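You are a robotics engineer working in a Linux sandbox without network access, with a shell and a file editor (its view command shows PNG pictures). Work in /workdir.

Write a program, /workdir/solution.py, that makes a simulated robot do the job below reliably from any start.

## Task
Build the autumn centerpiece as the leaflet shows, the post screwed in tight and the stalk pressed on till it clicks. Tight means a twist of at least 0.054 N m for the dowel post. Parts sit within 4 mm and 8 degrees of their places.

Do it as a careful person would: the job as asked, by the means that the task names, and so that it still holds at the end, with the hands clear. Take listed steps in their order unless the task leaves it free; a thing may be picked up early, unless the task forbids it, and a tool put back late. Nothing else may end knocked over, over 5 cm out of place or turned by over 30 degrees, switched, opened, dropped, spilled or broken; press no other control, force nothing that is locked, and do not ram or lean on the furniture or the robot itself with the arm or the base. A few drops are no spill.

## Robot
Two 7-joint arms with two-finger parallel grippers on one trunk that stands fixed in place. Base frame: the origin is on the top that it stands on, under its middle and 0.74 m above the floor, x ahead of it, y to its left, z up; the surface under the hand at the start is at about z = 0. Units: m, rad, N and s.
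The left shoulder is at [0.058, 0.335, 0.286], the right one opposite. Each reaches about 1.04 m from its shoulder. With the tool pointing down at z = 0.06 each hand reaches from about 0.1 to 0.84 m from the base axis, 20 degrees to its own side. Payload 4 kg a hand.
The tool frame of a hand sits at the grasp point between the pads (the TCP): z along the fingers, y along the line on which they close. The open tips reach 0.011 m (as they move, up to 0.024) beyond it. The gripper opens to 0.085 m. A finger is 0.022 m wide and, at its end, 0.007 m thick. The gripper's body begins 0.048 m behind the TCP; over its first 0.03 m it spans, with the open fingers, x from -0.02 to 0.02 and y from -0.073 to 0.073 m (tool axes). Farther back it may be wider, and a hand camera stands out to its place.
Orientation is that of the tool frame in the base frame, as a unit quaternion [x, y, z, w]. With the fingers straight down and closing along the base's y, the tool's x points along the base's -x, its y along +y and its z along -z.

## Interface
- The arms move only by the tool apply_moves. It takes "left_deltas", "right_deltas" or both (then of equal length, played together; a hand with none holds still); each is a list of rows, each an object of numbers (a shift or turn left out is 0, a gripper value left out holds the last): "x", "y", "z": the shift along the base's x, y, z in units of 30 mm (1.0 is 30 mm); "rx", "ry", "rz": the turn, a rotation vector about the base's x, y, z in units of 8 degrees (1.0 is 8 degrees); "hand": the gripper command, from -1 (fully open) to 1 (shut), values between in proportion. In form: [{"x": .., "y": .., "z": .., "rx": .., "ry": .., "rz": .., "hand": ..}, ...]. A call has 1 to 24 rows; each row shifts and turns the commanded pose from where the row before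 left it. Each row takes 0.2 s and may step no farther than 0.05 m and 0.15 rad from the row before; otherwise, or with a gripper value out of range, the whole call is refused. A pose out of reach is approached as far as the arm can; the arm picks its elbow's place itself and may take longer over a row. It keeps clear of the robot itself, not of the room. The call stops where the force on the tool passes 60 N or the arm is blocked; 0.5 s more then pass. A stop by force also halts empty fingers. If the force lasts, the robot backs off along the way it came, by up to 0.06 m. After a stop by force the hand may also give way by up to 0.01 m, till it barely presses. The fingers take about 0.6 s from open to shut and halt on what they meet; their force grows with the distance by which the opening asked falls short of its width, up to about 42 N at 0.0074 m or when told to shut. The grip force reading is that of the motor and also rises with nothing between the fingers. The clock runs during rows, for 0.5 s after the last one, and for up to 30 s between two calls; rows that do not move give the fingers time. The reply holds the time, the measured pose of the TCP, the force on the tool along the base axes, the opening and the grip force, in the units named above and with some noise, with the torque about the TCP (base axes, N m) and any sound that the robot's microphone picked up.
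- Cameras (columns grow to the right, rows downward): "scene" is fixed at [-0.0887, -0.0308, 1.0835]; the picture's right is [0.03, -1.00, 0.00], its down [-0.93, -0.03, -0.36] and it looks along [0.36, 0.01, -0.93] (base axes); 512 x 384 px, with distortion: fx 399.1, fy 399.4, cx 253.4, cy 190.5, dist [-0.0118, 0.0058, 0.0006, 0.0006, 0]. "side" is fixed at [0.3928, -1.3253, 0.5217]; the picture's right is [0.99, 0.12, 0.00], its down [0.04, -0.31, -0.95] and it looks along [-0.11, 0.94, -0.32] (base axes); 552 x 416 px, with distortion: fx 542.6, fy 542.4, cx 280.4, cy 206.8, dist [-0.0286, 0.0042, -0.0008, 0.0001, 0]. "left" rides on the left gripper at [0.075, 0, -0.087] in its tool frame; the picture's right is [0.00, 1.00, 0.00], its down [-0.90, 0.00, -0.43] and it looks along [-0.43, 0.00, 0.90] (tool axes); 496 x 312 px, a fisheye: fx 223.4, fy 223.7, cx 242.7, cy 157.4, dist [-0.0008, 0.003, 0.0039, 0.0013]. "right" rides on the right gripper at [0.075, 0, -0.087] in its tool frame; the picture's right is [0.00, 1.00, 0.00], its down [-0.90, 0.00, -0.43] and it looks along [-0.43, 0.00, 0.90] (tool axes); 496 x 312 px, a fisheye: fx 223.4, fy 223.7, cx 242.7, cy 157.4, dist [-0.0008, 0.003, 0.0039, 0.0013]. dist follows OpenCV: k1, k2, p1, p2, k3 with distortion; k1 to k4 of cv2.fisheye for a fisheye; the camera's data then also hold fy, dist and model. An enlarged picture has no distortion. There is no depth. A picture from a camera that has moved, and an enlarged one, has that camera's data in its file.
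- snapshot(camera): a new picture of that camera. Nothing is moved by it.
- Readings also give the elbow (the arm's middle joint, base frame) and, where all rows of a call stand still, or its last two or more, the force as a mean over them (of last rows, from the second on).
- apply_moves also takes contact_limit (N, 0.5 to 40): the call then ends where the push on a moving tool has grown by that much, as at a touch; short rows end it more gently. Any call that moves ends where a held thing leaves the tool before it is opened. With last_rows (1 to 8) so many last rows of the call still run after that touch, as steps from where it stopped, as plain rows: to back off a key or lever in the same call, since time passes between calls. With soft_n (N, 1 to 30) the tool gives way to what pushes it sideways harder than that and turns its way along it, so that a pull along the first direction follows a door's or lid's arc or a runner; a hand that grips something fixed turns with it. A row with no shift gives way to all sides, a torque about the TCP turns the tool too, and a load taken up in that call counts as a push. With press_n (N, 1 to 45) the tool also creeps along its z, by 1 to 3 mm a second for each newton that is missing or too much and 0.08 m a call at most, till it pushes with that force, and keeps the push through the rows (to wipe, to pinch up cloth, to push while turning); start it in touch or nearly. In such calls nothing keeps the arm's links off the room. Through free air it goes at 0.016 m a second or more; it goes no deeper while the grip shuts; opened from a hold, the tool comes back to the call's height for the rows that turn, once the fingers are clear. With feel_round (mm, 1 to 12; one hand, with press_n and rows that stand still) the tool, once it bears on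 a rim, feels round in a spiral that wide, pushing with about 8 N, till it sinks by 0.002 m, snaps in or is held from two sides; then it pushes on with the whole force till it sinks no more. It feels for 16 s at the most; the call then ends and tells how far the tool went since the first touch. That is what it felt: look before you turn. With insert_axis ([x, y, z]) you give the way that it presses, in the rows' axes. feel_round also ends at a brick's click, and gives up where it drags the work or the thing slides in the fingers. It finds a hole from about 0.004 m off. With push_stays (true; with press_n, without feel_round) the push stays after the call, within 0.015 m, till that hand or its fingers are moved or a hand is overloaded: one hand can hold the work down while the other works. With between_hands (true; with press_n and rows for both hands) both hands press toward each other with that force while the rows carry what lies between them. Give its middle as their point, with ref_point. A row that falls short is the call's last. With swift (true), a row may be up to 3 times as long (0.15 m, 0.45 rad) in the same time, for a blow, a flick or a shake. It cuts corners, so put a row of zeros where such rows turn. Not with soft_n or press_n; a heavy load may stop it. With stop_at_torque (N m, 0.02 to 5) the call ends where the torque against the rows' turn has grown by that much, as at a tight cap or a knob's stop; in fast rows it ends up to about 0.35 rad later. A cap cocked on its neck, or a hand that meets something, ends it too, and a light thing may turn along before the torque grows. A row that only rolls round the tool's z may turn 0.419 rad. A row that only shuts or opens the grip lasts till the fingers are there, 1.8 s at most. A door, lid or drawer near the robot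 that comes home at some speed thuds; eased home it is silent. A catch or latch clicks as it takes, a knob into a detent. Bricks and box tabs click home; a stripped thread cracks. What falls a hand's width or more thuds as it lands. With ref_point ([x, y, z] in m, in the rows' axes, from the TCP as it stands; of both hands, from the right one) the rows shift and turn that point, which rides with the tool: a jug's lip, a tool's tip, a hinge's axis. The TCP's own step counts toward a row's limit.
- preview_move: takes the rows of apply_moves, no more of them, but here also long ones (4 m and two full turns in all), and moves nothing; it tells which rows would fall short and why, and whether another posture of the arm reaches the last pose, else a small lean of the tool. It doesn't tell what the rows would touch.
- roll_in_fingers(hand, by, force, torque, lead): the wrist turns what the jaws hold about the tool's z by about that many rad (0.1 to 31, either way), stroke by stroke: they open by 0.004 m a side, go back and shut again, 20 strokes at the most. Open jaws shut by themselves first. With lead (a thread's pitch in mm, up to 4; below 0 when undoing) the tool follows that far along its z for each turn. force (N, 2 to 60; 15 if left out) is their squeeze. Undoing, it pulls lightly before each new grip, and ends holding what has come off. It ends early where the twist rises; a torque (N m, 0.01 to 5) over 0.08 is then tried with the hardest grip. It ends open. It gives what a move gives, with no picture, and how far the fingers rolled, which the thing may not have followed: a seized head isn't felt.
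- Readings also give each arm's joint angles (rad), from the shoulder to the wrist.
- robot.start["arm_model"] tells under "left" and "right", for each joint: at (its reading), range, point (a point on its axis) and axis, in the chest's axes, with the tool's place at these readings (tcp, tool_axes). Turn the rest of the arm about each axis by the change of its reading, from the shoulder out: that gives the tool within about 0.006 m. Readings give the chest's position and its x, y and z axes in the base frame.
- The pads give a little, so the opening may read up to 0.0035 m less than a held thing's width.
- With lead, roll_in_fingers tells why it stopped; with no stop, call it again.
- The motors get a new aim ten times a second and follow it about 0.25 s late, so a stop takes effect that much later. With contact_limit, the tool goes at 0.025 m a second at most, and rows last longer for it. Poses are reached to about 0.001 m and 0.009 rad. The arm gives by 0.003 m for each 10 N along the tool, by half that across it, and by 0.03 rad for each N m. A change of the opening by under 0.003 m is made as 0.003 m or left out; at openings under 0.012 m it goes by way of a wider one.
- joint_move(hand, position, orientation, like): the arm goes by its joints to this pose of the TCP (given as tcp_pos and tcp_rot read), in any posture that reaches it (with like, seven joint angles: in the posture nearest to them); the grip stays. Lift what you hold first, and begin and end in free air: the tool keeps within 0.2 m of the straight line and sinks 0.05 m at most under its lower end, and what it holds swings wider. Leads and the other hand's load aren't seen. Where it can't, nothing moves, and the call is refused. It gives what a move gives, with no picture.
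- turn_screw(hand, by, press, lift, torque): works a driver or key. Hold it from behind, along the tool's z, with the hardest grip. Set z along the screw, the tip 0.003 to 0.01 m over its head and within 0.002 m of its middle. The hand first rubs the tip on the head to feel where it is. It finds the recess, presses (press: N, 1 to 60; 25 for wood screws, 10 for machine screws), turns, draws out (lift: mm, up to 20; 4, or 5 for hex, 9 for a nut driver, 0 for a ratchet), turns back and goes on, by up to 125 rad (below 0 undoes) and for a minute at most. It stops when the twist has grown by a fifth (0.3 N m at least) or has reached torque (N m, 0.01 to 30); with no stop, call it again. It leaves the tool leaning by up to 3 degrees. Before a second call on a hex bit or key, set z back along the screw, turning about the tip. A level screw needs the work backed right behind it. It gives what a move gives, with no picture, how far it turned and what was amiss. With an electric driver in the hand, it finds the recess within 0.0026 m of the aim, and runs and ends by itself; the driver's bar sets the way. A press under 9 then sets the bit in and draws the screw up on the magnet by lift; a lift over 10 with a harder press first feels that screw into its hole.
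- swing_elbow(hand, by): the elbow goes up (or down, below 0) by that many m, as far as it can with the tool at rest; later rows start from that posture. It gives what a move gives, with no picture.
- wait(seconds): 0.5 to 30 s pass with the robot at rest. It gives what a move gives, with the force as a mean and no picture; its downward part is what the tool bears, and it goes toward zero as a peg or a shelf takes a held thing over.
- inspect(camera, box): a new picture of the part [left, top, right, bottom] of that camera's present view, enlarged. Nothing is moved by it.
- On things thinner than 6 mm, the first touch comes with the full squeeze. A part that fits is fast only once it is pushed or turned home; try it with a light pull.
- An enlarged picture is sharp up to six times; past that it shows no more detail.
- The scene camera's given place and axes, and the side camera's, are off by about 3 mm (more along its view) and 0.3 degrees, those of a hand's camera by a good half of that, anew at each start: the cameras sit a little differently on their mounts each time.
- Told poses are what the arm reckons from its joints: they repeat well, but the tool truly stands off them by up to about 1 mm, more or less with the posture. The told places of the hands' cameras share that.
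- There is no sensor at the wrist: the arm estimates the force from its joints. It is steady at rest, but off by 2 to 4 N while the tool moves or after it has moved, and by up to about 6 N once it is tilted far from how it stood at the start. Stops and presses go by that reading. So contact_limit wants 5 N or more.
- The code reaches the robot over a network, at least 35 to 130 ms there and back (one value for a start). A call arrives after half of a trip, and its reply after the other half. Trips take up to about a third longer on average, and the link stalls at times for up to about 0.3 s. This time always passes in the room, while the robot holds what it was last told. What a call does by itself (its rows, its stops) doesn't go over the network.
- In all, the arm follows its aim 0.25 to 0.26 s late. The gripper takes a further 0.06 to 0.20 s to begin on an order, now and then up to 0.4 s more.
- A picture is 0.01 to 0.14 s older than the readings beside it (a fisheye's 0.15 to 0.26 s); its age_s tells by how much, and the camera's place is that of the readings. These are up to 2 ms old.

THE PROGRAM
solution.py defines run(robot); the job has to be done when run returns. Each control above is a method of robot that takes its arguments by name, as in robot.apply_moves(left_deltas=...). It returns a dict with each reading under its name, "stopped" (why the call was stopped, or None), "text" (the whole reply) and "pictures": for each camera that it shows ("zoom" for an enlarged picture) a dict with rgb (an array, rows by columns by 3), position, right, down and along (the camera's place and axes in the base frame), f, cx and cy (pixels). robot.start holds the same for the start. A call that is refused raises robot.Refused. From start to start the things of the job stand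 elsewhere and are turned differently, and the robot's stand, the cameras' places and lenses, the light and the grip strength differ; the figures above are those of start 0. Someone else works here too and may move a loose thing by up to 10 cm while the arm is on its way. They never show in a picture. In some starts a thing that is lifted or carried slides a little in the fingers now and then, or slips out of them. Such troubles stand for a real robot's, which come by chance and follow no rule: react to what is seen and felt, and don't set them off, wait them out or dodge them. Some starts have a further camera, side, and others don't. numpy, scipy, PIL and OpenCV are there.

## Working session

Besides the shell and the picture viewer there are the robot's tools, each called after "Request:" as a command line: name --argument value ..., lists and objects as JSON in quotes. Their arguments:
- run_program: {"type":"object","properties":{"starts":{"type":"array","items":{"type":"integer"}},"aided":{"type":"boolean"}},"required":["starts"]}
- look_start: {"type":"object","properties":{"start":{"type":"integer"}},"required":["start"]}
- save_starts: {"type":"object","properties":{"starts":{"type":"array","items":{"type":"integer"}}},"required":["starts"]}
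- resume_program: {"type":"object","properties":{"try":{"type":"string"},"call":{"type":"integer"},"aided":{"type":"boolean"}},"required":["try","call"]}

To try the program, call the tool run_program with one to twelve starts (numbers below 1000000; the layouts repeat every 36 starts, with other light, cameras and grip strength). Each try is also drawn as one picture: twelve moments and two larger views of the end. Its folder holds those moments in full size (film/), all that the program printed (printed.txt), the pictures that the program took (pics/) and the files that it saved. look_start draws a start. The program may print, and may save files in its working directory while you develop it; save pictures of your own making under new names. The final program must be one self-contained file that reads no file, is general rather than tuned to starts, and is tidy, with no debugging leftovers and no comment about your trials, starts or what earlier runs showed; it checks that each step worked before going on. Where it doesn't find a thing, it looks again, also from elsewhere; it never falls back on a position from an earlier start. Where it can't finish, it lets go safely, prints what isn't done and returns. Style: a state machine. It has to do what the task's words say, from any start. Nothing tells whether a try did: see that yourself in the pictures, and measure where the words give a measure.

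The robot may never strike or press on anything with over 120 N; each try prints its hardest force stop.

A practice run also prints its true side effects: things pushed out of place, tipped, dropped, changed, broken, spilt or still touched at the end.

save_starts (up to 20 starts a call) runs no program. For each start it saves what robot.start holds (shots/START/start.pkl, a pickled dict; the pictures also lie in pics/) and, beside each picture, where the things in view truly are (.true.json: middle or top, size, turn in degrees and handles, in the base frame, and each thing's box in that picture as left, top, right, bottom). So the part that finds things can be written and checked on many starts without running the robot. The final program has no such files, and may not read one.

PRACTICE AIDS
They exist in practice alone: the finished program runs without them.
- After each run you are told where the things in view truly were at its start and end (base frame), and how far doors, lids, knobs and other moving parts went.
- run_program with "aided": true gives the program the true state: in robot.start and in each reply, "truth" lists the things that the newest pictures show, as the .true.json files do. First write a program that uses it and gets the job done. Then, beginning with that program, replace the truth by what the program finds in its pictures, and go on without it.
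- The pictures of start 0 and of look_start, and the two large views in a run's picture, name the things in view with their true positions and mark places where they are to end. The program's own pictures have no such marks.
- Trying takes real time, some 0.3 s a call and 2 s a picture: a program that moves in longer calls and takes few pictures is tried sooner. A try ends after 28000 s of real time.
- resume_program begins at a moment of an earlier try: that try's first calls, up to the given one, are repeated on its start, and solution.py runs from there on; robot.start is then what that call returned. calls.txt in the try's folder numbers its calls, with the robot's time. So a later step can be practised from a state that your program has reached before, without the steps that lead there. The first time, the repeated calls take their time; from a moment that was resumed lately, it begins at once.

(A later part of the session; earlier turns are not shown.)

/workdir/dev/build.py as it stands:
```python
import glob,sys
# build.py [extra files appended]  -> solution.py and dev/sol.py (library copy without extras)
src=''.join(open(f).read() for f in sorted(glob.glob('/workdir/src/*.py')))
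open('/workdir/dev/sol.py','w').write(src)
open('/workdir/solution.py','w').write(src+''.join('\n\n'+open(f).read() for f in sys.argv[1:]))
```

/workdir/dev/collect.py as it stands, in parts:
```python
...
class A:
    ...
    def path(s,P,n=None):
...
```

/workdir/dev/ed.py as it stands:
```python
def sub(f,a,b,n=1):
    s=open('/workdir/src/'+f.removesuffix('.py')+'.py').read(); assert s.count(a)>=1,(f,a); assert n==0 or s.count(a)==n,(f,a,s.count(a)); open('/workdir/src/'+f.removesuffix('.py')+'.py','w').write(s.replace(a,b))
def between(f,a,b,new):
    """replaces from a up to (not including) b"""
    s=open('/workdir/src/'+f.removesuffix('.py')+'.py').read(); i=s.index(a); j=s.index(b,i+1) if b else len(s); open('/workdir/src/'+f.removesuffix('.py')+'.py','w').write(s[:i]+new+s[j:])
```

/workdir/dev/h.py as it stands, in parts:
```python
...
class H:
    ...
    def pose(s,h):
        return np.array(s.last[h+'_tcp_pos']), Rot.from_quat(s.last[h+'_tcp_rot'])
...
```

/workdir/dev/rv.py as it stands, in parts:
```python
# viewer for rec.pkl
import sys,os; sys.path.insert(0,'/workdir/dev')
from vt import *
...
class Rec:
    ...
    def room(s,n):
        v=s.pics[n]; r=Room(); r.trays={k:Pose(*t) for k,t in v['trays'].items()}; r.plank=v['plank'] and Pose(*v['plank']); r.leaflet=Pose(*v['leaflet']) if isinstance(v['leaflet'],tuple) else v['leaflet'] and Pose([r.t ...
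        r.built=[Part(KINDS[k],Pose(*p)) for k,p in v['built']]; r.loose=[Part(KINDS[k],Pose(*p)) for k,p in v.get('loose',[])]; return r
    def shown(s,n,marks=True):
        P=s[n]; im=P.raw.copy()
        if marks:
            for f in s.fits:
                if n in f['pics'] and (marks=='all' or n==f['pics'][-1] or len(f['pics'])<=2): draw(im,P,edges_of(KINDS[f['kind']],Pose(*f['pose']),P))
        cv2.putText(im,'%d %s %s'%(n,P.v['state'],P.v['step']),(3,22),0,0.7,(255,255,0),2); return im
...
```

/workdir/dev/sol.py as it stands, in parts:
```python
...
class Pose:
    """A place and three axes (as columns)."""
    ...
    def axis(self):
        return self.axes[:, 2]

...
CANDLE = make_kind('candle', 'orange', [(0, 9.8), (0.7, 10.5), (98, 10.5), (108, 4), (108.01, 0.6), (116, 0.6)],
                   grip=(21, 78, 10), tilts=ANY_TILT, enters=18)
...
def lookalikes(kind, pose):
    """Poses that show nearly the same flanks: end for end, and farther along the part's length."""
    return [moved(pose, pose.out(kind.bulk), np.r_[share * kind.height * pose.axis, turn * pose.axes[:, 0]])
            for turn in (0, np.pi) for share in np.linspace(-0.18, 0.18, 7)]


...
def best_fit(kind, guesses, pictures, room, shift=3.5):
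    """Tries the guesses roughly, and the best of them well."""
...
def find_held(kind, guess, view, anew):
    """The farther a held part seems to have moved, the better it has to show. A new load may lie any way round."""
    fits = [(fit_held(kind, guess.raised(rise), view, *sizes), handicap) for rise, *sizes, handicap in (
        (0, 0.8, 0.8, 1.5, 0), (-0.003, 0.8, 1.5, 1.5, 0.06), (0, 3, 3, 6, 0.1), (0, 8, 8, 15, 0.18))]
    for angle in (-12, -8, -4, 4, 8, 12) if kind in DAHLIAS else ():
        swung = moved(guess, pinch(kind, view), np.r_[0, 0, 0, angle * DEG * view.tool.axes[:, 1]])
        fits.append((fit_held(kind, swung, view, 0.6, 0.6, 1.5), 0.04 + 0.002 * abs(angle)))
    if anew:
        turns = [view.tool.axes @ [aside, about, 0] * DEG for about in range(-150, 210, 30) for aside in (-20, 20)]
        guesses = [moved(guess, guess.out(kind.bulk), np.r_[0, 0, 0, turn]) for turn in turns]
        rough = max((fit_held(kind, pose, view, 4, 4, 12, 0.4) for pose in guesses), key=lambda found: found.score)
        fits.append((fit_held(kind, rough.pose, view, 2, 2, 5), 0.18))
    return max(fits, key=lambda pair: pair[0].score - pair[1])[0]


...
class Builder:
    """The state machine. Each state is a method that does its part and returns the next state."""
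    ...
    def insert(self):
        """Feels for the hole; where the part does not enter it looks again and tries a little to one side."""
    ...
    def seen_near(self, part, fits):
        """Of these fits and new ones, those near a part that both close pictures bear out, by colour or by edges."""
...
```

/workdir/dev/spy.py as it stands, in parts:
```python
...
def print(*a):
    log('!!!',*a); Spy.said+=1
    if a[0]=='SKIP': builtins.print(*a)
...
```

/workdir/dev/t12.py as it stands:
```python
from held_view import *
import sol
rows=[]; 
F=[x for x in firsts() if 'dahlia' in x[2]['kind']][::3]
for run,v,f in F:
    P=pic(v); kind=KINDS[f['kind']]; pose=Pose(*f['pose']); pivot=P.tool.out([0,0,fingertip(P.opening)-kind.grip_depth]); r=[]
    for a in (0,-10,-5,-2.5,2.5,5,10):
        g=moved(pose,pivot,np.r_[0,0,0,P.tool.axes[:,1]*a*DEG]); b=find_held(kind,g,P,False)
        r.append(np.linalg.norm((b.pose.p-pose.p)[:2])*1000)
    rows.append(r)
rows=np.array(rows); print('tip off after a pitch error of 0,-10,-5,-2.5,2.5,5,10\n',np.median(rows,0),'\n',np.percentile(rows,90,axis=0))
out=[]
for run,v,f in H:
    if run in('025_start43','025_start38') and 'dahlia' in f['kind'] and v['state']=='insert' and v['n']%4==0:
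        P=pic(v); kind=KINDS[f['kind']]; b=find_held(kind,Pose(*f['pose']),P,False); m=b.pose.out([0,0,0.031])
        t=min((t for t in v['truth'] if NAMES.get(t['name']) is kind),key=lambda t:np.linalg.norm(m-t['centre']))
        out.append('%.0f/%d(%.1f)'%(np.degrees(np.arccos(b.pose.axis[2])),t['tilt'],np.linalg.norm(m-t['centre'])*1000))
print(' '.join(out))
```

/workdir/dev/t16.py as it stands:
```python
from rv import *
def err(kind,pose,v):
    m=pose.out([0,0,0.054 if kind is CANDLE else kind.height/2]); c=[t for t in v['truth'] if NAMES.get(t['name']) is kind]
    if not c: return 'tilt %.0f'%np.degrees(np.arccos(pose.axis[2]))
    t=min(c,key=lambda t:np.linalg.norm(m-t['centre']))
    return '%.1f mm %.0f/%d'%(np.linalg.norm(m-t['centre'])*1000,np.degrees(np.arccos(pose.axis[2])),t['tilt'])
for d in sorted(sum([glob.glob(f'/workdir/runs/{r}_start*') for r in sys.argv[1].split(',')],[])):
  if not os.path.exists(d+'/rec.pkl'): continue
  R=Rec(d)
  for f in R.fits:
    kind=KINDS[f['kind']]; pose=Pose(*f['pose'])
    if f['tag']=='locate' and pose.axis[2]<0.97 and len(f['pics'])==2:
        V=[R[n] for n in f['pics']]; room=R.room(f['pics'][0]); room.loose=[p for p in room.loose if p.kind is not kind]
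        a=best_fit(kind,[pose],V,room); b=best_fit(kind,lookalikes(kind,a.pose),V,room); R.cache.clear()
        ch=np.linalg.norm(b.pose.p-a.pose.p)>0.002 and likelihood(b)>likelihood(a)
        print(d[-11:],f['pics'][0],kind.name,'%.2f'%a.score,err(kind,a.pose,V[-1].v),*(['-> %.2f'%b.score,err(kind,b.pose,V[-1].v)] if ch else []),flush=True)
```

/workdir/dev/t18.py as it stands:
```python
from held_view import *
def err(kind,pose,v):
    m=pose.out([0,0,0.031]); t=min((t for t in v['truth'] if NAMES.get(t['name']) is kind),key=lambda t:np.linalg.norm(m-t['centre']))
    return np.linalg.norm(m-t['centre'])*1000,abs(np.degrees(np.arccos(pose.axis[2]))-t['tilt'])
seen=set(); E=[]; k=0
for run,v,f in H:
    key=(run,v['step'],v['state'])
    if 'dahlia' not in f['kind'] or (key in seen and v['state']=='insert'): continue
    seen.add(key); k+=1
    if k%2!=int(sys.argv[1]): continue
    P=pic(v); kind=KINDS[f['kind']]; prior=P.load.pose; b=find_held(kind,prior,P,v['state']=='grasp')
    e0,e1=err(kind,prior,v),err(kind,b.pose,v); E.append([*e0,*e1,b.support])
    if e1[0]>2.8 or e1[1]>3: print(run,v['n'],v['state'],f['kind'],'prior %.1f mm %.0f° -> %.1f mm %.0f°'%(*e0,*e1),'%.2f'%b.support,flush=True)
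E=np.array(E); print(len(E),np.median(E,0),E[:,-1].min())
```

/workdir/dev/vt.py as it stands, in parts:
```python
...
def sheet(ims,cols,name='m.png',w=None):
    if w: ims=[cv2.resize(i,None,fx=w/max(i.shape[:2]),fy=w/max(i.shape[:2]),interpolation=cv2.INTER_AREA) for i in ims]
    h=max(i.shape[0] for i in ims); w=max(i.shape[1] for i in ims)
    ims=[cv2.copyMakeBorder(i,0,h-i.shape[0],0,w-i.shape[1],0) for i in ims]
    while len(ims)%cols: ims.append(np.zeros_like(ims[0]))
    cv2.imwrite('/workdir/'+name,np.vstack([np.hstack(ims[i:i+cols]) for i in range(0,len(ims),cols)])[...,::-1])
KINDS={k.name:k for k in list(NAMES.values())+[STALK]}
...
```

```bash
cd /workdir; python3 - <<'E'
import sys; sys.path.insert(0,'/workdir/dev')
from ed import *
sub('d2_find',"0.04 + 0.002 * abs(angle)))","0.1))")
E
python3 dev/build.py; cd dev; export OMP_NUM_THREADS=1; (python3 t12.py > /tmp/a.txt 2>&1 & python3 t18.py 1 > /tmp/b.txt 2>&1; wait); cat /tmp/a.txt /tmp/b.txt; python3 - <<'E'
from rv import *
sheet([Rec(r).shown(n) for r,n in(('025_start22',156),('025_start38',170),('026_start44',91),('026_start38',23))],4,w=400)
E
```

```text
tip off after a pitch error of 0,-10,-5,-2.5,2.5,5,10
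 [0.07 0.23 0.47 0.24 0.17 0.4  0.27] 
 [0.19 0.38 3.17 0.62 0.39 1.06 1.26]
4/2(3.3) 6/6(2.0) 6/5(1.2) 0/1(1.5) 0/0(1.1) 0/1(0.9) 0/7(2.5) 2/9(1.8) 1/9(1.6) 1/8(1.5) 1/10(0.7) 1/11(0.8) 2/10(0.3) 9/10(1.8) 2/13(0.8) 11/12(1.7) 8/10(1.4) 10/10(1.0) 2/12(0.3) 1/13(0.8) 3/20(2.1)
025_start22 150 carry yellow dahlia prior 33.4 mm 110° -> 33.0 mm 110° 0.84
025_start22 156 carry yellow dahlia prior 1.5 mm 0° -> 2.2 mm 6° 1.49
025_start22 164 carry yellow dahlia prior 3.1 mm 3° -> 2.1 mm 4° 1.64
025_start36 165 carry pink dahlia prior 3.2 mm 3° -> 3.2 mm 3° 1.18
025_start38 178 carry red dahlia prior 3.8 mm 1° -> 3.6 mm 0° 1.73
025_start38 184 carry red dahlia prior 4.3 mm 5° -> 3.8 mm 4° 1.69
025_start41 162 grasp pink dahlia prior 38.0 mm 178° -> 23.7 mm 75° 1.23
025_start43 250 carry pink dahlia prior 1.4 mm 12° -> 3.2 mm 1° 1.56
025_start43 280 carry pink dahlia prior 6.6 mm 27° -> 4.6 mm 25° 1.68
026_start38 31 carry yellow dahlia prior 3.3 mm 10° -> 4.9 mm 6° 1.75
026_start44 37 grasp red dahlia prior 39.7 mm 147° -> 5.0 mm 2° 1.79
026_start44 43 grasp red dahlia prior 41.4 mm 154° -> 6.3 mm 1° 1.39
026_start44 86 carry red dahlia prior 3.6 mm 0° -> 3.6 mm 0° 1.44
026_start44 92 carry red dahlia prior 3.3 mm 7° -> 3.3 mm 7° 1.48
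026_start44 100 carry red dahlia prior 3.6 mm 1° -> 3.1 mm 1° 1.52
154 [0.94 0.53 0.93 0.48 1.8 ] 0.8350025982964042
```

View /workdir/m.png

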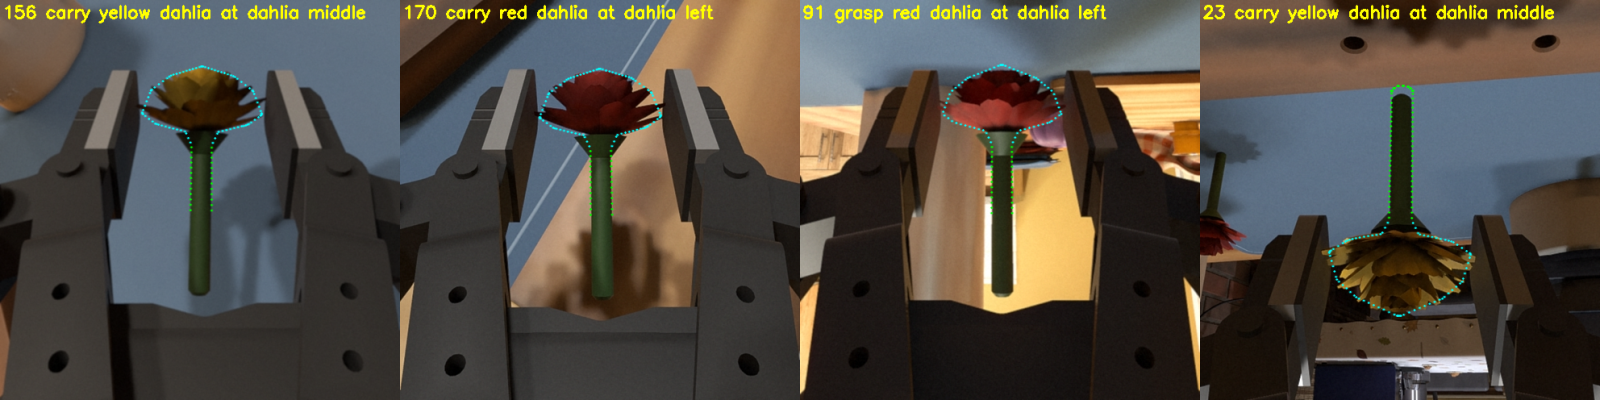

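```bash
cd /workdir; python3 - <<'E'
import sys; sys.path.insert(0,'/workdir/dev')
from ed import *
sub('d2_find',"swung, view, 0.6, 0.6, 1.5), 0.1))","swung, view, 0.6, 0.6, 1.5), 0.05))")
E
python3 dev/build.py; cd dev; export OMP_NUM_THREADS=1; sed -i "s/glob.glob(f'\/workdir\/runs\/{r}_start\*')/glob.glob(f'\/workdir\/runs\/{r}*')/" t16.py; (python3 t12.py > /tmp/a.txt 2>&1 & python3 t16.py 026_start44,025_start22,025_start41,025_start38 > /tmp/b.txt 2>&1; wait); cat /tmp/a.txt; grep dahlia /tmp/b.txt
```

```text
tip off after a pitch error of 0,-10,-5,-2.5,2.5,5,10
 [0.07 0.23 0.15 0.24 0.17 0.37 0.23] 
 [0.19 0.38 0.37 0.62 0.39 1.06 0.58]
1/2(2.1) 6/6(2.0) 6/5(1.2) 0/1(1.5) 0/0(1.1) 0/1(0.9) 7/7(0.4) 10/9(0.7) 1/9(1.6) 7/8(1.3) 1/10(0.7) 10/11(2.0) 2/10(0.3) 9/10(1.8) 11/13(1.9) 11/12(1.7) 8/10(1.4) 10/10(1.0) 11/12(2.1) 1/13(0.8) 0/20(2.7)
025_start22 145 yellow dahlia 0.86 47.9 mm 39/180 -> 1.25 12.6 mm 180/180
025_start22 151 yellow dahlia 2.01 1.3 mm 179/180
025_start22 157 yellow dahlia 1.96 1.2 mm 67/69
025_start38 162 red dahlia 1.40 22.8 mm 61/180 -> 1.55 18.9 mm 61/180
025_start38 165 red dahlia 1.88 3.2 mm 178/180
025_start38 171 red dahlia 2.25 1.3 mm 70/70
025_start41 155 pink dahlia 1.34 37.0 mm 14/180 -> 1.93 2.0 mm 179/180
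025_start41 164 pink dahlia 1.88 1.5 mm 179/180
025_start41 170 pink dahlia 2.20 2.2 mm 71/70
026_start44 33 red dahlia 0.92 35.6 mm 33/180 -> 1.44 6.5 mm 162/180
026_start44 39 red dahlia 0.92 37.8 mm 14/180 -> 1.99 2.3 mm 179/180
026_start44 81 red dahlia 0.88 38.4 mm 25/180 -> 1.33 8.6 mm 156/180
026_start44 87 red dahlia 1.98 2.2 mm 179/180
026_start44 93 red dahlia 2.25 1.5 mm 69/69
```

```bash
cd /workdir; cat > dev/t19.py <<'E'
# the whole locate step on recorded pictures
from rv import *
def err(kind,pose,v):
    m=pose.out([0,0,0.054 if kind is CANDLE else kind.height/2]); c=[t for t in v['truth'] if NAMES.get(t['name']) is kind]
    if not c: return 0,0,'tilt %.0f'%np.degrees(np.arccos(pose.axis[2]))
    t=min(c,key=lambda t:np.linalg.norm(m-t['centre'])); d=np.linalg.norm(m-t['centre'])*1000; a=np.degrees(np.arccos(pose.axis[2]))
    return d,t['tilt'],'%.1f mm %.0f/%d'%(d,a,t['tilt'])
for d in sorted(sum([glob.glob(f'/workdir/runs/{r}*') for r in sys.argv[1].split(',')],[])):
  if not os.path.exists(d+'/rec.pkl'): continue
  R=Rec(d)
  for f in R.fits:
    kind=KINDS[f['kind']]; pose=Pose(*f['pose'])
    if f['tag']=='locate' and len(f['pics'])==2 and sys.argv[2] in kind.name and err(kind,pose,R.pics[f['pics'][1]])[1]>int(sys.argv[3]):
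        B=Builder.__new__(Builder); B.views=V=[R[n] for n in f['pics']]; B.room=room=R.room(f['pics'][0])
        part=min((p for p in room.loose if p.kind is kind),key=lambda p:np.linalg.norm(p.pose.out(kind.bulk)-V[0].focus))
        fits=B.seen_near(part,[best_fit(kind,[part.pose],V,room)])
        out=[]
        if fits:
            a=max(fits,key=likelihood); b=max(a,best_fit(kind,lookalikes(kind,a.pose),V,room),key=likelihood)
            out=['%.2f'%a.score,err(kind,a.pose,V[-1].v)[2],'-> %.2f'%b.score,err(kind,b.pose,V[-1].v)[2]]
        print(d[-11:],f['pics'][0],kind.name,'prior',err(kind,part.pose,V[-1].v)[2],'|',*out,flush=True); R.cache.clear()
E
cd dev;  export OMP_NUM_THREADS=1; (python3 t19.py 026,025 dahlia 90 > /tmp/a.txt 2>&1 & python3 t19.py 022,025_start9 cone 20 > /tmp/b.txt 2>&1; wait); cat /tmp/a.txt /tmp/b.txt
```

```text
Still running in the background as job /tmp/bash_jobs.1000/655934e67ed8 (pid 9316).
```

```bash
cat /tmp/a.txt /tmp/b.txt | cut -c1-130
```

```text
025_start22 145 yellow dahlia prior 17.7 mm 68/180 | 1.37 29.0 mm 53/180 -> 1.39 28.3 mm 53/180
025_start22 151 yellow dahlia prior 22.5 mm 70/180 | 2.01 1.3 mm 179/180 -> 2.01 1.3 mm 179/180
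025_start38 162 red dahlia prior 13.3 mm 75/180 | 2.00 2.0 mm 180/180 -> 2.03 2.1 mm 179/180
025_start38 165 red dahlia prior 19.4 mm 65/180 | 1.88 3.1 mm 178/180 -> 1.88 3.2 mm 178/180
025_start41 155 pink dahlia prior 17.7 mm 71/180 | 1.54 24.6 mm 73/180 -> 1.55 26.2 mm 69/180
025_start41 158 pink dahlia prior 8.0 mm 25/180 | 1.63 7.0 mm 180/180 -> 1.98 2.1 mm 179/180
025_start41 164 pink dahlia prior 24.8 mm 135/180 | 1.88 1.5 mm 180/180 -> 1.88 1.5 mm 180/180
026_start44 33 red dahlia prior 19.6 mm 71/180 | 1.70 5.9 mm 179/180 -> 1.94 1.9 mm 179/180
026_start44 39 red dahlia prior 21.7 mm 135/180 | 1.32 28.6 mm 76/180 -> 1.58 20.9 mm 82/180
026_start44 81 red dahlia prior 21.8 mm 51/180 | 1.35 9.6 mm 179/180 -> 1.90 1.7 mm 179/180
026_start44 87 red dahlia prior 18.6 mm 135/180 | 1.98 2.3 mm 180/180 -> 1.98 2.2 mm 179/180
/022_start2 101 cone prior 6.0 mm 75/108 | 1.87 2.1 mm 107/108 -> 1.87 2.1 mm 107/108
/022_start2 107 cone prior 8.4 mm 85/108 | 1.81 1.4 mm 107/108 -> 1.81 1.4 mm 107/108
/022_start2 117 cone prior 9.1 mm 85/108 | 1.91 1.4 mm 107/108 -> 1.91 1.4 mm 107/108
/022_start4 101 cone prior 19.0 mm 0/99 | 1.89 1.4 mm 98/99 -> 1.90 1.5 mm 98/99
/022_start4 107 cone prior 4.7 mm 85/99 | 1.90 1.4 mm 100/99 -> 1.90 1.4 mm 100/99
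/022_start4 113 cone prior 5.2 mm 85/99 | 1.88 1.3 mm 100/99 -> 1.88 1.3 mm 100/99
/022_start4 119 cone prior 4.6 mm 85/99 | 1.84 1.2 mm 100/99 -> 1.84 1.2 mm 100/99
/022_start4 125 cone prior 4.2 mm 85/99 | 1.84 1.0 mm 100/99 -> 1.84 1.0 mm 100/99
/022_start4 131 cone prior 5.9 mm 85/99 | 1.82 0.6 mm 99/99 -> 1.82 0.9 mm 100/99
/022_start4 137 cone prior 4.8 mm 84/99 | 1.85 0.9 mm 100/99 -> 1.85 0.9 mm 100/99
/022_start4 143 cone prior 4.4 mm 85/99 | 1.82 1.1 mm 99/99 -> 1.82 1.1 mm 99/99
/022_start4 149 cone prior 4.5 mm 85/99 | 1.82 1.9 mm 100/99 -> 1.82 2.0 mm 101/99
/022_start4 155 cone prior 10.7 mm 85/113 | 1.85 0.5 mm 113/113 -> 1.85 0.5 mm 113/113
/022_start4 161 cone prior 4.9 mm 85/99 | 1.83 1.0 mm 100/99 -> 1.83 1.0 mm 100/99
/022_start4 167 cone prior 5.6 mm 85/99 | 1.82 1.2 mm 100/99 -> 1.82 1.2 mm 100/99
/022_start4 173 cone prior 4.1 mm 85/99 | 1.84 1.7 mm 100/99 -> 1.84 1.8 mm 100/99
/022_start4 179 cone prior 5.0 mm 85/99 | 1.84 1.3 mm 100/99 -> 1.85 1.2 mm 100/99
/022_start4 185 cone prior 5.0 mm 85/99 | 1.84 0.8 mm 100/99 -> 1.84 0.8 mm 100/99
/022_start4 191 cone prior 5.4 mm 85/99 | 1.82 1.3 mm 100/99 -> 1.82 1.4 mm 100/99
/022_start4 197 cone prior 4.5 mm 85/99 | 1.84 1.0 mm 100/99 -> 1.84 1.0 mm 100/99
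/022_start4 203 cone prior 5.4 mm 85/99 | 1.87 1.1 mm 99/99 -> 1.87 1.1 mm 99/99
/022_start4 209 cone prior 5.1 mm 85/99 | 1.85 1.8 mm 101/99 -> 1.85 1.8 mm 101/99
/022_start4 215 cone prior 5.7 mm 85/99 | 1.85 1.0 mm 99/99 -> 1.85 1.0 mm 100/99
/022_start4 221 cone prior 4.5 mm 85/99 | 1.82 1.0 mm 100/99 -> 1.82 1.0 mm 100/99
/022_start4 227 cone prior 5.5 mm 85/99 | 1.83 1.1 mm 99/99 -> 1.83 1.1 mm 99/99
/022_start4 233 cone prior 4.1 mm 85/99 | 1.84 1.3 mm 100/99 -> 1.84 1.3 mm 100/99
/022_start4 239 cone prior 4.0 mm 85/99 | 1.85 1.1 mm 100/99 -> 1.85 1.1 mm 100/99
/022_start4 245 cone prior 3.5 mm 85/99 | 1.85 1.1 mm 100/99 -> 1.85 1.1 mm 100/99
/022_start4 251 cone prior 5.7 mm 85/99 | 1.83 0.8 mm 100/99 -> 1.83 0.9 mm 100/99
/022_start4 257 cone prior 4.3 mm 85/99 | 1.82 1.2 mm 100/99 -> 1.82 1.2 mm 100/99
/022_start4 263 cone prior 5.5 mm 85/99 | 1.83 1.1 mm 99/99 -> 1.83 1.1 mm 99/99
/022_start4 269 cone prior 4.8 mm 85/99 | 1.86 0.8 mm 100/99 -> 1.86 0.8 mm 100/99
/022_start4 275 cone prior 5.3 mm 84/99 | 1.87 0.9 mm 99/99 -> 1.88 0.9 mm 99/99
/022_start4 281 cone prior 5.6 mm 85/99 | 1.89 0.9 mm 100/99 -> 1.89 0.9 mm 100/99
/022_start4 287 cone prior 4.3 mm 85/99 | 1.82 1.2 mm 99/99 -> 1.82 1.2 mm 99/99
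/022_start4 293 cone prior 4.3 mm 85/99 | 1.83 1.5 mm 100/99 -> 1.83 1.5 mm 100/99
/022_start4 299 cone prior 6.0 mm 85/99 | 1.82 1.4 mm 100/99 -> 1.82 1.4 mm 100/99
/022_start4 305 cone prior 5.0 mm 85/99 | 1.84 1.3 mm 100/99 -> 1.84 1.3 mm 100/99
/022_start4 311 cone prior 6.1 mm 84/99 | 1.87 1.1 mm 99/99 -> 1.87 1.1 mm 99/99
/022_start4 317 cone prior 4.9 mm 85/99 | 1.86 1.3 mm 100/99 -> 1.86 1.3 mm 100/99
/022_start4 323 cone prior 5.4 mm 85/99 | 1.88 0.8 mm 99/99 -> 1.88 0.8 mm 99/99
/022_start4 329 cone prior 5.2 mm 85/99 | 1.88 1.4 mm 100/99 -> 1.88 1.4 mm 100/99
/022_start4 335 cone prior 4.9 mm 85/99 | 1.88 1.1 mm 99/99 -> 1.88 1.1 mm 99/99
/022_start4 341 cone prior 4.5 mm 86/99 | 1.87 1.3 mm 100/99 -> 1.87 1.3 mm 100/99
/022_start4 347 cone prior 4.8 mm 85/99 | 1.83 1.1 mm 99/99 -> 1.83 1.1 mm 99/99
/022_start4 353 cone prior 4.7 mm 85/99 | 1.84 1.0 mm 100/99 -> 1.84 1.0 mm 100/99
/022_start4 359 cone prior 4.2 mm 85/99 | 1.85 1.4 mm 100/99 -> 1.85 1.3 mm 100/99
/022_start4 365 cone prior 4.5 mm 85/99 | 1.84 0.9 mm 100/99 -> 1.84 0.8 mm 100/99
/022_start4 371 cone prior 4.7 mm 85/99 | 1.83 1.0 mm 99/99 -> 1.83 1.0 mm 99/99
/022_start4 377 cone prior 3.7 mm 85/99 | 1.85 1.5 mm 99/99 -> 1.85 1.5 mm 99/99
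/022_start4 383 cone prior 4.9 mm 85/99 | 1.82 1.0 mm 99/99 -> 1.82 1.0 mm 99/99
/022_start4 389 cone prior 3.7 mm 85/99 | 1.83 1.5 mm 100/99 -> 1.83 1.5 mm 100/99
/022_start4 395 cone prior 6.3 mm 85/99 | 1.86 0.8 mm 100/99 -> 1.86 0.9 mm 100/99
/022_start4 401 cone prior 4.2 mm 85/99 | 1.85 1.3 mm 100/99 -> 1.85 1.3 mm 100/99
/022_start4 407 cone prior 5.9 mm 85/99 | 1.88 1.0 mm 99/99 -> 1.88 1.0 mm 99/99
/022_start4 413 cone prior 4.9 mm 85/99 | 1.88 1.1 mm 100/99 -> 1.88 1.2 mm 100/99
/022_start4 419 cone prior 11.3 mm 85/116 | 1.85 0.5 mm 115/116 -> 1.86 0.4 mm 115/116
/022_start4 425 cone prior 11.9 mm 85/116 | 1.83 0.8 mm 115/116 -> 1.83 0.8 mm 115/116
/022_start4 429 cone prior 3.5 mm 77/116 | 1.90 0.8 mm 115/116 -> 1.90 0.8 mm 115/116
/022_start4 435 cone prior 4.4 mm 85/99 | 1.87 0.9 mm 99/99 -> 1.87 0.9 mm 99/99
/022_start4 441 cone prior 4.1 mm 85/99 | 1.85 1.4 mm 99/99 -> 1.86 1.4 mm 99/99
/022_start4 447 cone prior 11.4 mm 85/116 | 1.86 1.0 mm 115/116 -> 1.87 1.0 mm 115/116
/022_start4 453 cone prior 12.2 mm 85/116 | 1.87 0.5 mm 116/116 -> 1.87 0.5 mm 116/116
/022_start4 459 cone prior 5.9 mm 85/99 | 1.87 0.9 mm 99/99 -> 1.87 0.9 mm 99/99
/022_start4 465 cone prior 4.7 mm 84/99 | 1.87 1.0 mm 99/99 -> 1.87 1.0 mm 99/99
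/022_start4 471 cone prior 5.4 mm 85/99 | 1.86 1.4 mm 99/99 -> 1.86 1.4 mm 99/99
/022_start4 477 cone prior 4.3 mm 85/99 | 1.87 1.1 mm 100/99 -> 1.87 1.1 mm 100/99
/022_start4 483 cone prior 12.1 mm 85/116 | 1.84 0.7 mm 116/116 -> 1.84 0.7 mm 116/116
/022_start4 489 cone prior 11.3 mm 85/116 | 1.88 1.2 mm 116/116 -> 1.88 1.2 mm 116/116
/022_start4 495 cone prior 6.0 mm 85/99 | 1.82 0.7 mm 99/99 -> 1.82 0.7 mm 99/99
/022_start4 501 cone prior 4.6 mm 85/99 | 1.85 1.3 mm 100/99 -> 1.85 1.3 mm 100/99
/022_start4 507 cone prior 5.4 mm 85/99 | 1.80 1.3 mm 99/99 -> 1.80 1.3 mm 99/99
/022_start4 513 cone prior 4.6 mm 85/99 | 1.84 0.9 mm 100/99 -> 1.84 0.9 mm 100/99
/022_start4 519 cone prior 5.6 mm 85/99 | 1.80 1.0 mm 99/99 -> 1.80 1.0 mm 100/99
/022_start4 525 cone prior 4.3 mm 85/99 | 1.84 1.2 mm 100/99 -> 1.84 1.2 mm 100/99
/022_start4 531 cone prior 5.0 mm 85/99 | 1.83 1.1 mm 99/99 -> 1.84 1.1 mm 99/99
/022_start4 537 cone prior 4.8 mm 85/99 | 1.87 1.0 mm 100/99 -> 1.87 1.1 mm 100/99
/022_start4 543 cone prior 6.3 mm 84/99 | 1.88 1.4 mm 99/99 -> 1.88 1.4 mm 99/99
/022_start4 549 cone prior 5.1 mm 85/99 | 1.86 1.3 mm 100/99 -> 1.86 1.3 mm 100/99
/022_start4 555 cone prior 5.5 mm 85/99 | 1.81 1.2 mm 100/99 -> 1.81 1.4 mm 100/99
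/022_start4 561 cone prior 4.4 mm 85/99 | 1.78 1.5 mm 100/99 -> 1.78 1.5 mm 100/99
/022_start4 567 cone prior 5.2 mm 85/99 | 1.83 1.4 mm 100/99 -> 1.83 1.3 mm 100/99
/022_start4 573 cone prior 4.5 mm 85/99 | 1.85 1.4 mm 100/99 -> 1.85 1.4 mm 100/99
/022_start4 579 cone prior 4.4 mm 85/99 | 1.83 1.5 mm 100/99 -> 1.84 1.4 mm 100/99
/022_start4 585 cone prior 4.1 mm 85/99 | 1.85 1.4 mm 100/99 -> 1.85 1.4 mm 100/99
/022_start4 591 cone prior 11.9 mm 85/116 | 1.84 1.1 mm 115/116 -> 1.84 1.1 mm 115/116
/022_start4 597 cone prior 5.8 mm 85/99 | 1.86 1.0 mm 100/99 -> 1.86 1.0 mm 100/99
/022_start4 603 cone prior 6.1 mm 85/99 | 1.86 0.8 mm 100/99 -> 1.86 1.0 mm 100/99
/022_start4 609 cone prior 4.3 mm 85/99 | 1.86 1.1 mm 100/99 -> 1.87 1.1 mm 100/99
/022_start4 615 cone prior 6.0 mm 85/99 | 1.80 0.4 mm 99/99 -> 1.81 0.5 mm 99/99
/022_start4 621 cone prior 4.4 mm 85/99 | 1.85 1.4 mm 100/99 -> 1.85 1.4 mm 100/99
/022_start4 627 cone prior 4.7 mm 85/99 | 1.89 0.6 mm 99/99 -> 1.89 0.6 mm 99/99
/022_start4 633 cone prior 4.3 mm 85/99 | 1.86 1.5 mm 100/99 -> 1.86 1.5 mm 100/99
/022_start4 639 cone prior 5.3 mm 85/99 | 1.84 1.8 mm 100/99 -> 1.84 2.0 mm 100/99
/022_start4 645 cone prior 6.1 mm 85/99 | 1.83 1.2 mm 99/99 -> 1.83 1.2 mm 99/99
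/022_start4 651 cone prior 5.3 mm 85/99 | 1.88 1.1 mm 99/99 -> 1.88 1.1 mm 99/99
/022_start4 657 cone prior 5.6 mm 85/99 | 1.85 0.6 mm 100/99 -> 1.85 0.6 mm 100/99
/022_start4 663 cone prior 6.5 mm 85/99 | 1.88 1.2 mm 99/99 -> 1.88 1.2 mm 99/99
/022_start4 669 cone prior 4.7 mm 85/99 | 1.85 1.8 mm 100/99 -> 1.85 1.8 mm 100/99
/022_start4 675 cone prior 5.0 mm 85/99 | 1.88 0.9 mm 99/99 -> 1.88 0.9 mm 99/99
/022_start4 681 cone prior 4.7 mm 85/99 | 1.85 1.7 mm 100/99 -> 1.85 1.8 mm 100/99
/022_start4 687 cone prior 5.5 mm 85/99 | 1.83 0.9 mm 99/99 -> 1.83 1.0 mm 100/99
/022_start4 693 cone prior 5.6 mm 85/99 | 1.87 1.4 mm 99/99 -> 1.87 1.4 mm 99/99
/022_start4 699 cone prior 5.2 mm 85/99 | 1.85 1.0 mm 99/99 -> 1.85 1.0 mm 99/99
/022_start4 705 cone prior 3.8 mm 85/99 | 1.85 1.2 mm 100/99 -> 1.85 1.3 mm 100/99
/022_start4 711 cone prior 12.1 mm 85/116 | 1.85 0.9 mm 115/116 -> 1.85 0.9 mm 115/116
/022_start4 717 cone prior 5.0 mm 85/99 | 1.81 0.9 mm 99/99 -> 1.81 0.9 mm 98/99
/022_start6 95 cone prior 10.1 mm 85/108 | 1.66 1.2 mm 99/108 -> 1.93 1.5 mm 108/108
/022_start6 114 cone prior 28.3 mm 85/149 | 1.81 1.3 mm 149/149 -> 1.81 1.3 mm 149/149
/022_start6 118 cone prior 34.4 mm 1/149 | 1.69 4.7 mm 61/149 -> 1.69 4.7 mm 61/149
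/025_start9 104 cone prior 7.1 mm 60/123 | 1.68 6.0 mm 103/123 -> 1.68 6.0 mm 103/123
/025_start9 110 cone prior 4.0 mm 110/108 | 1.90 1.2 mm 108/108 -> 1.90 1.3 mm 108/108
```

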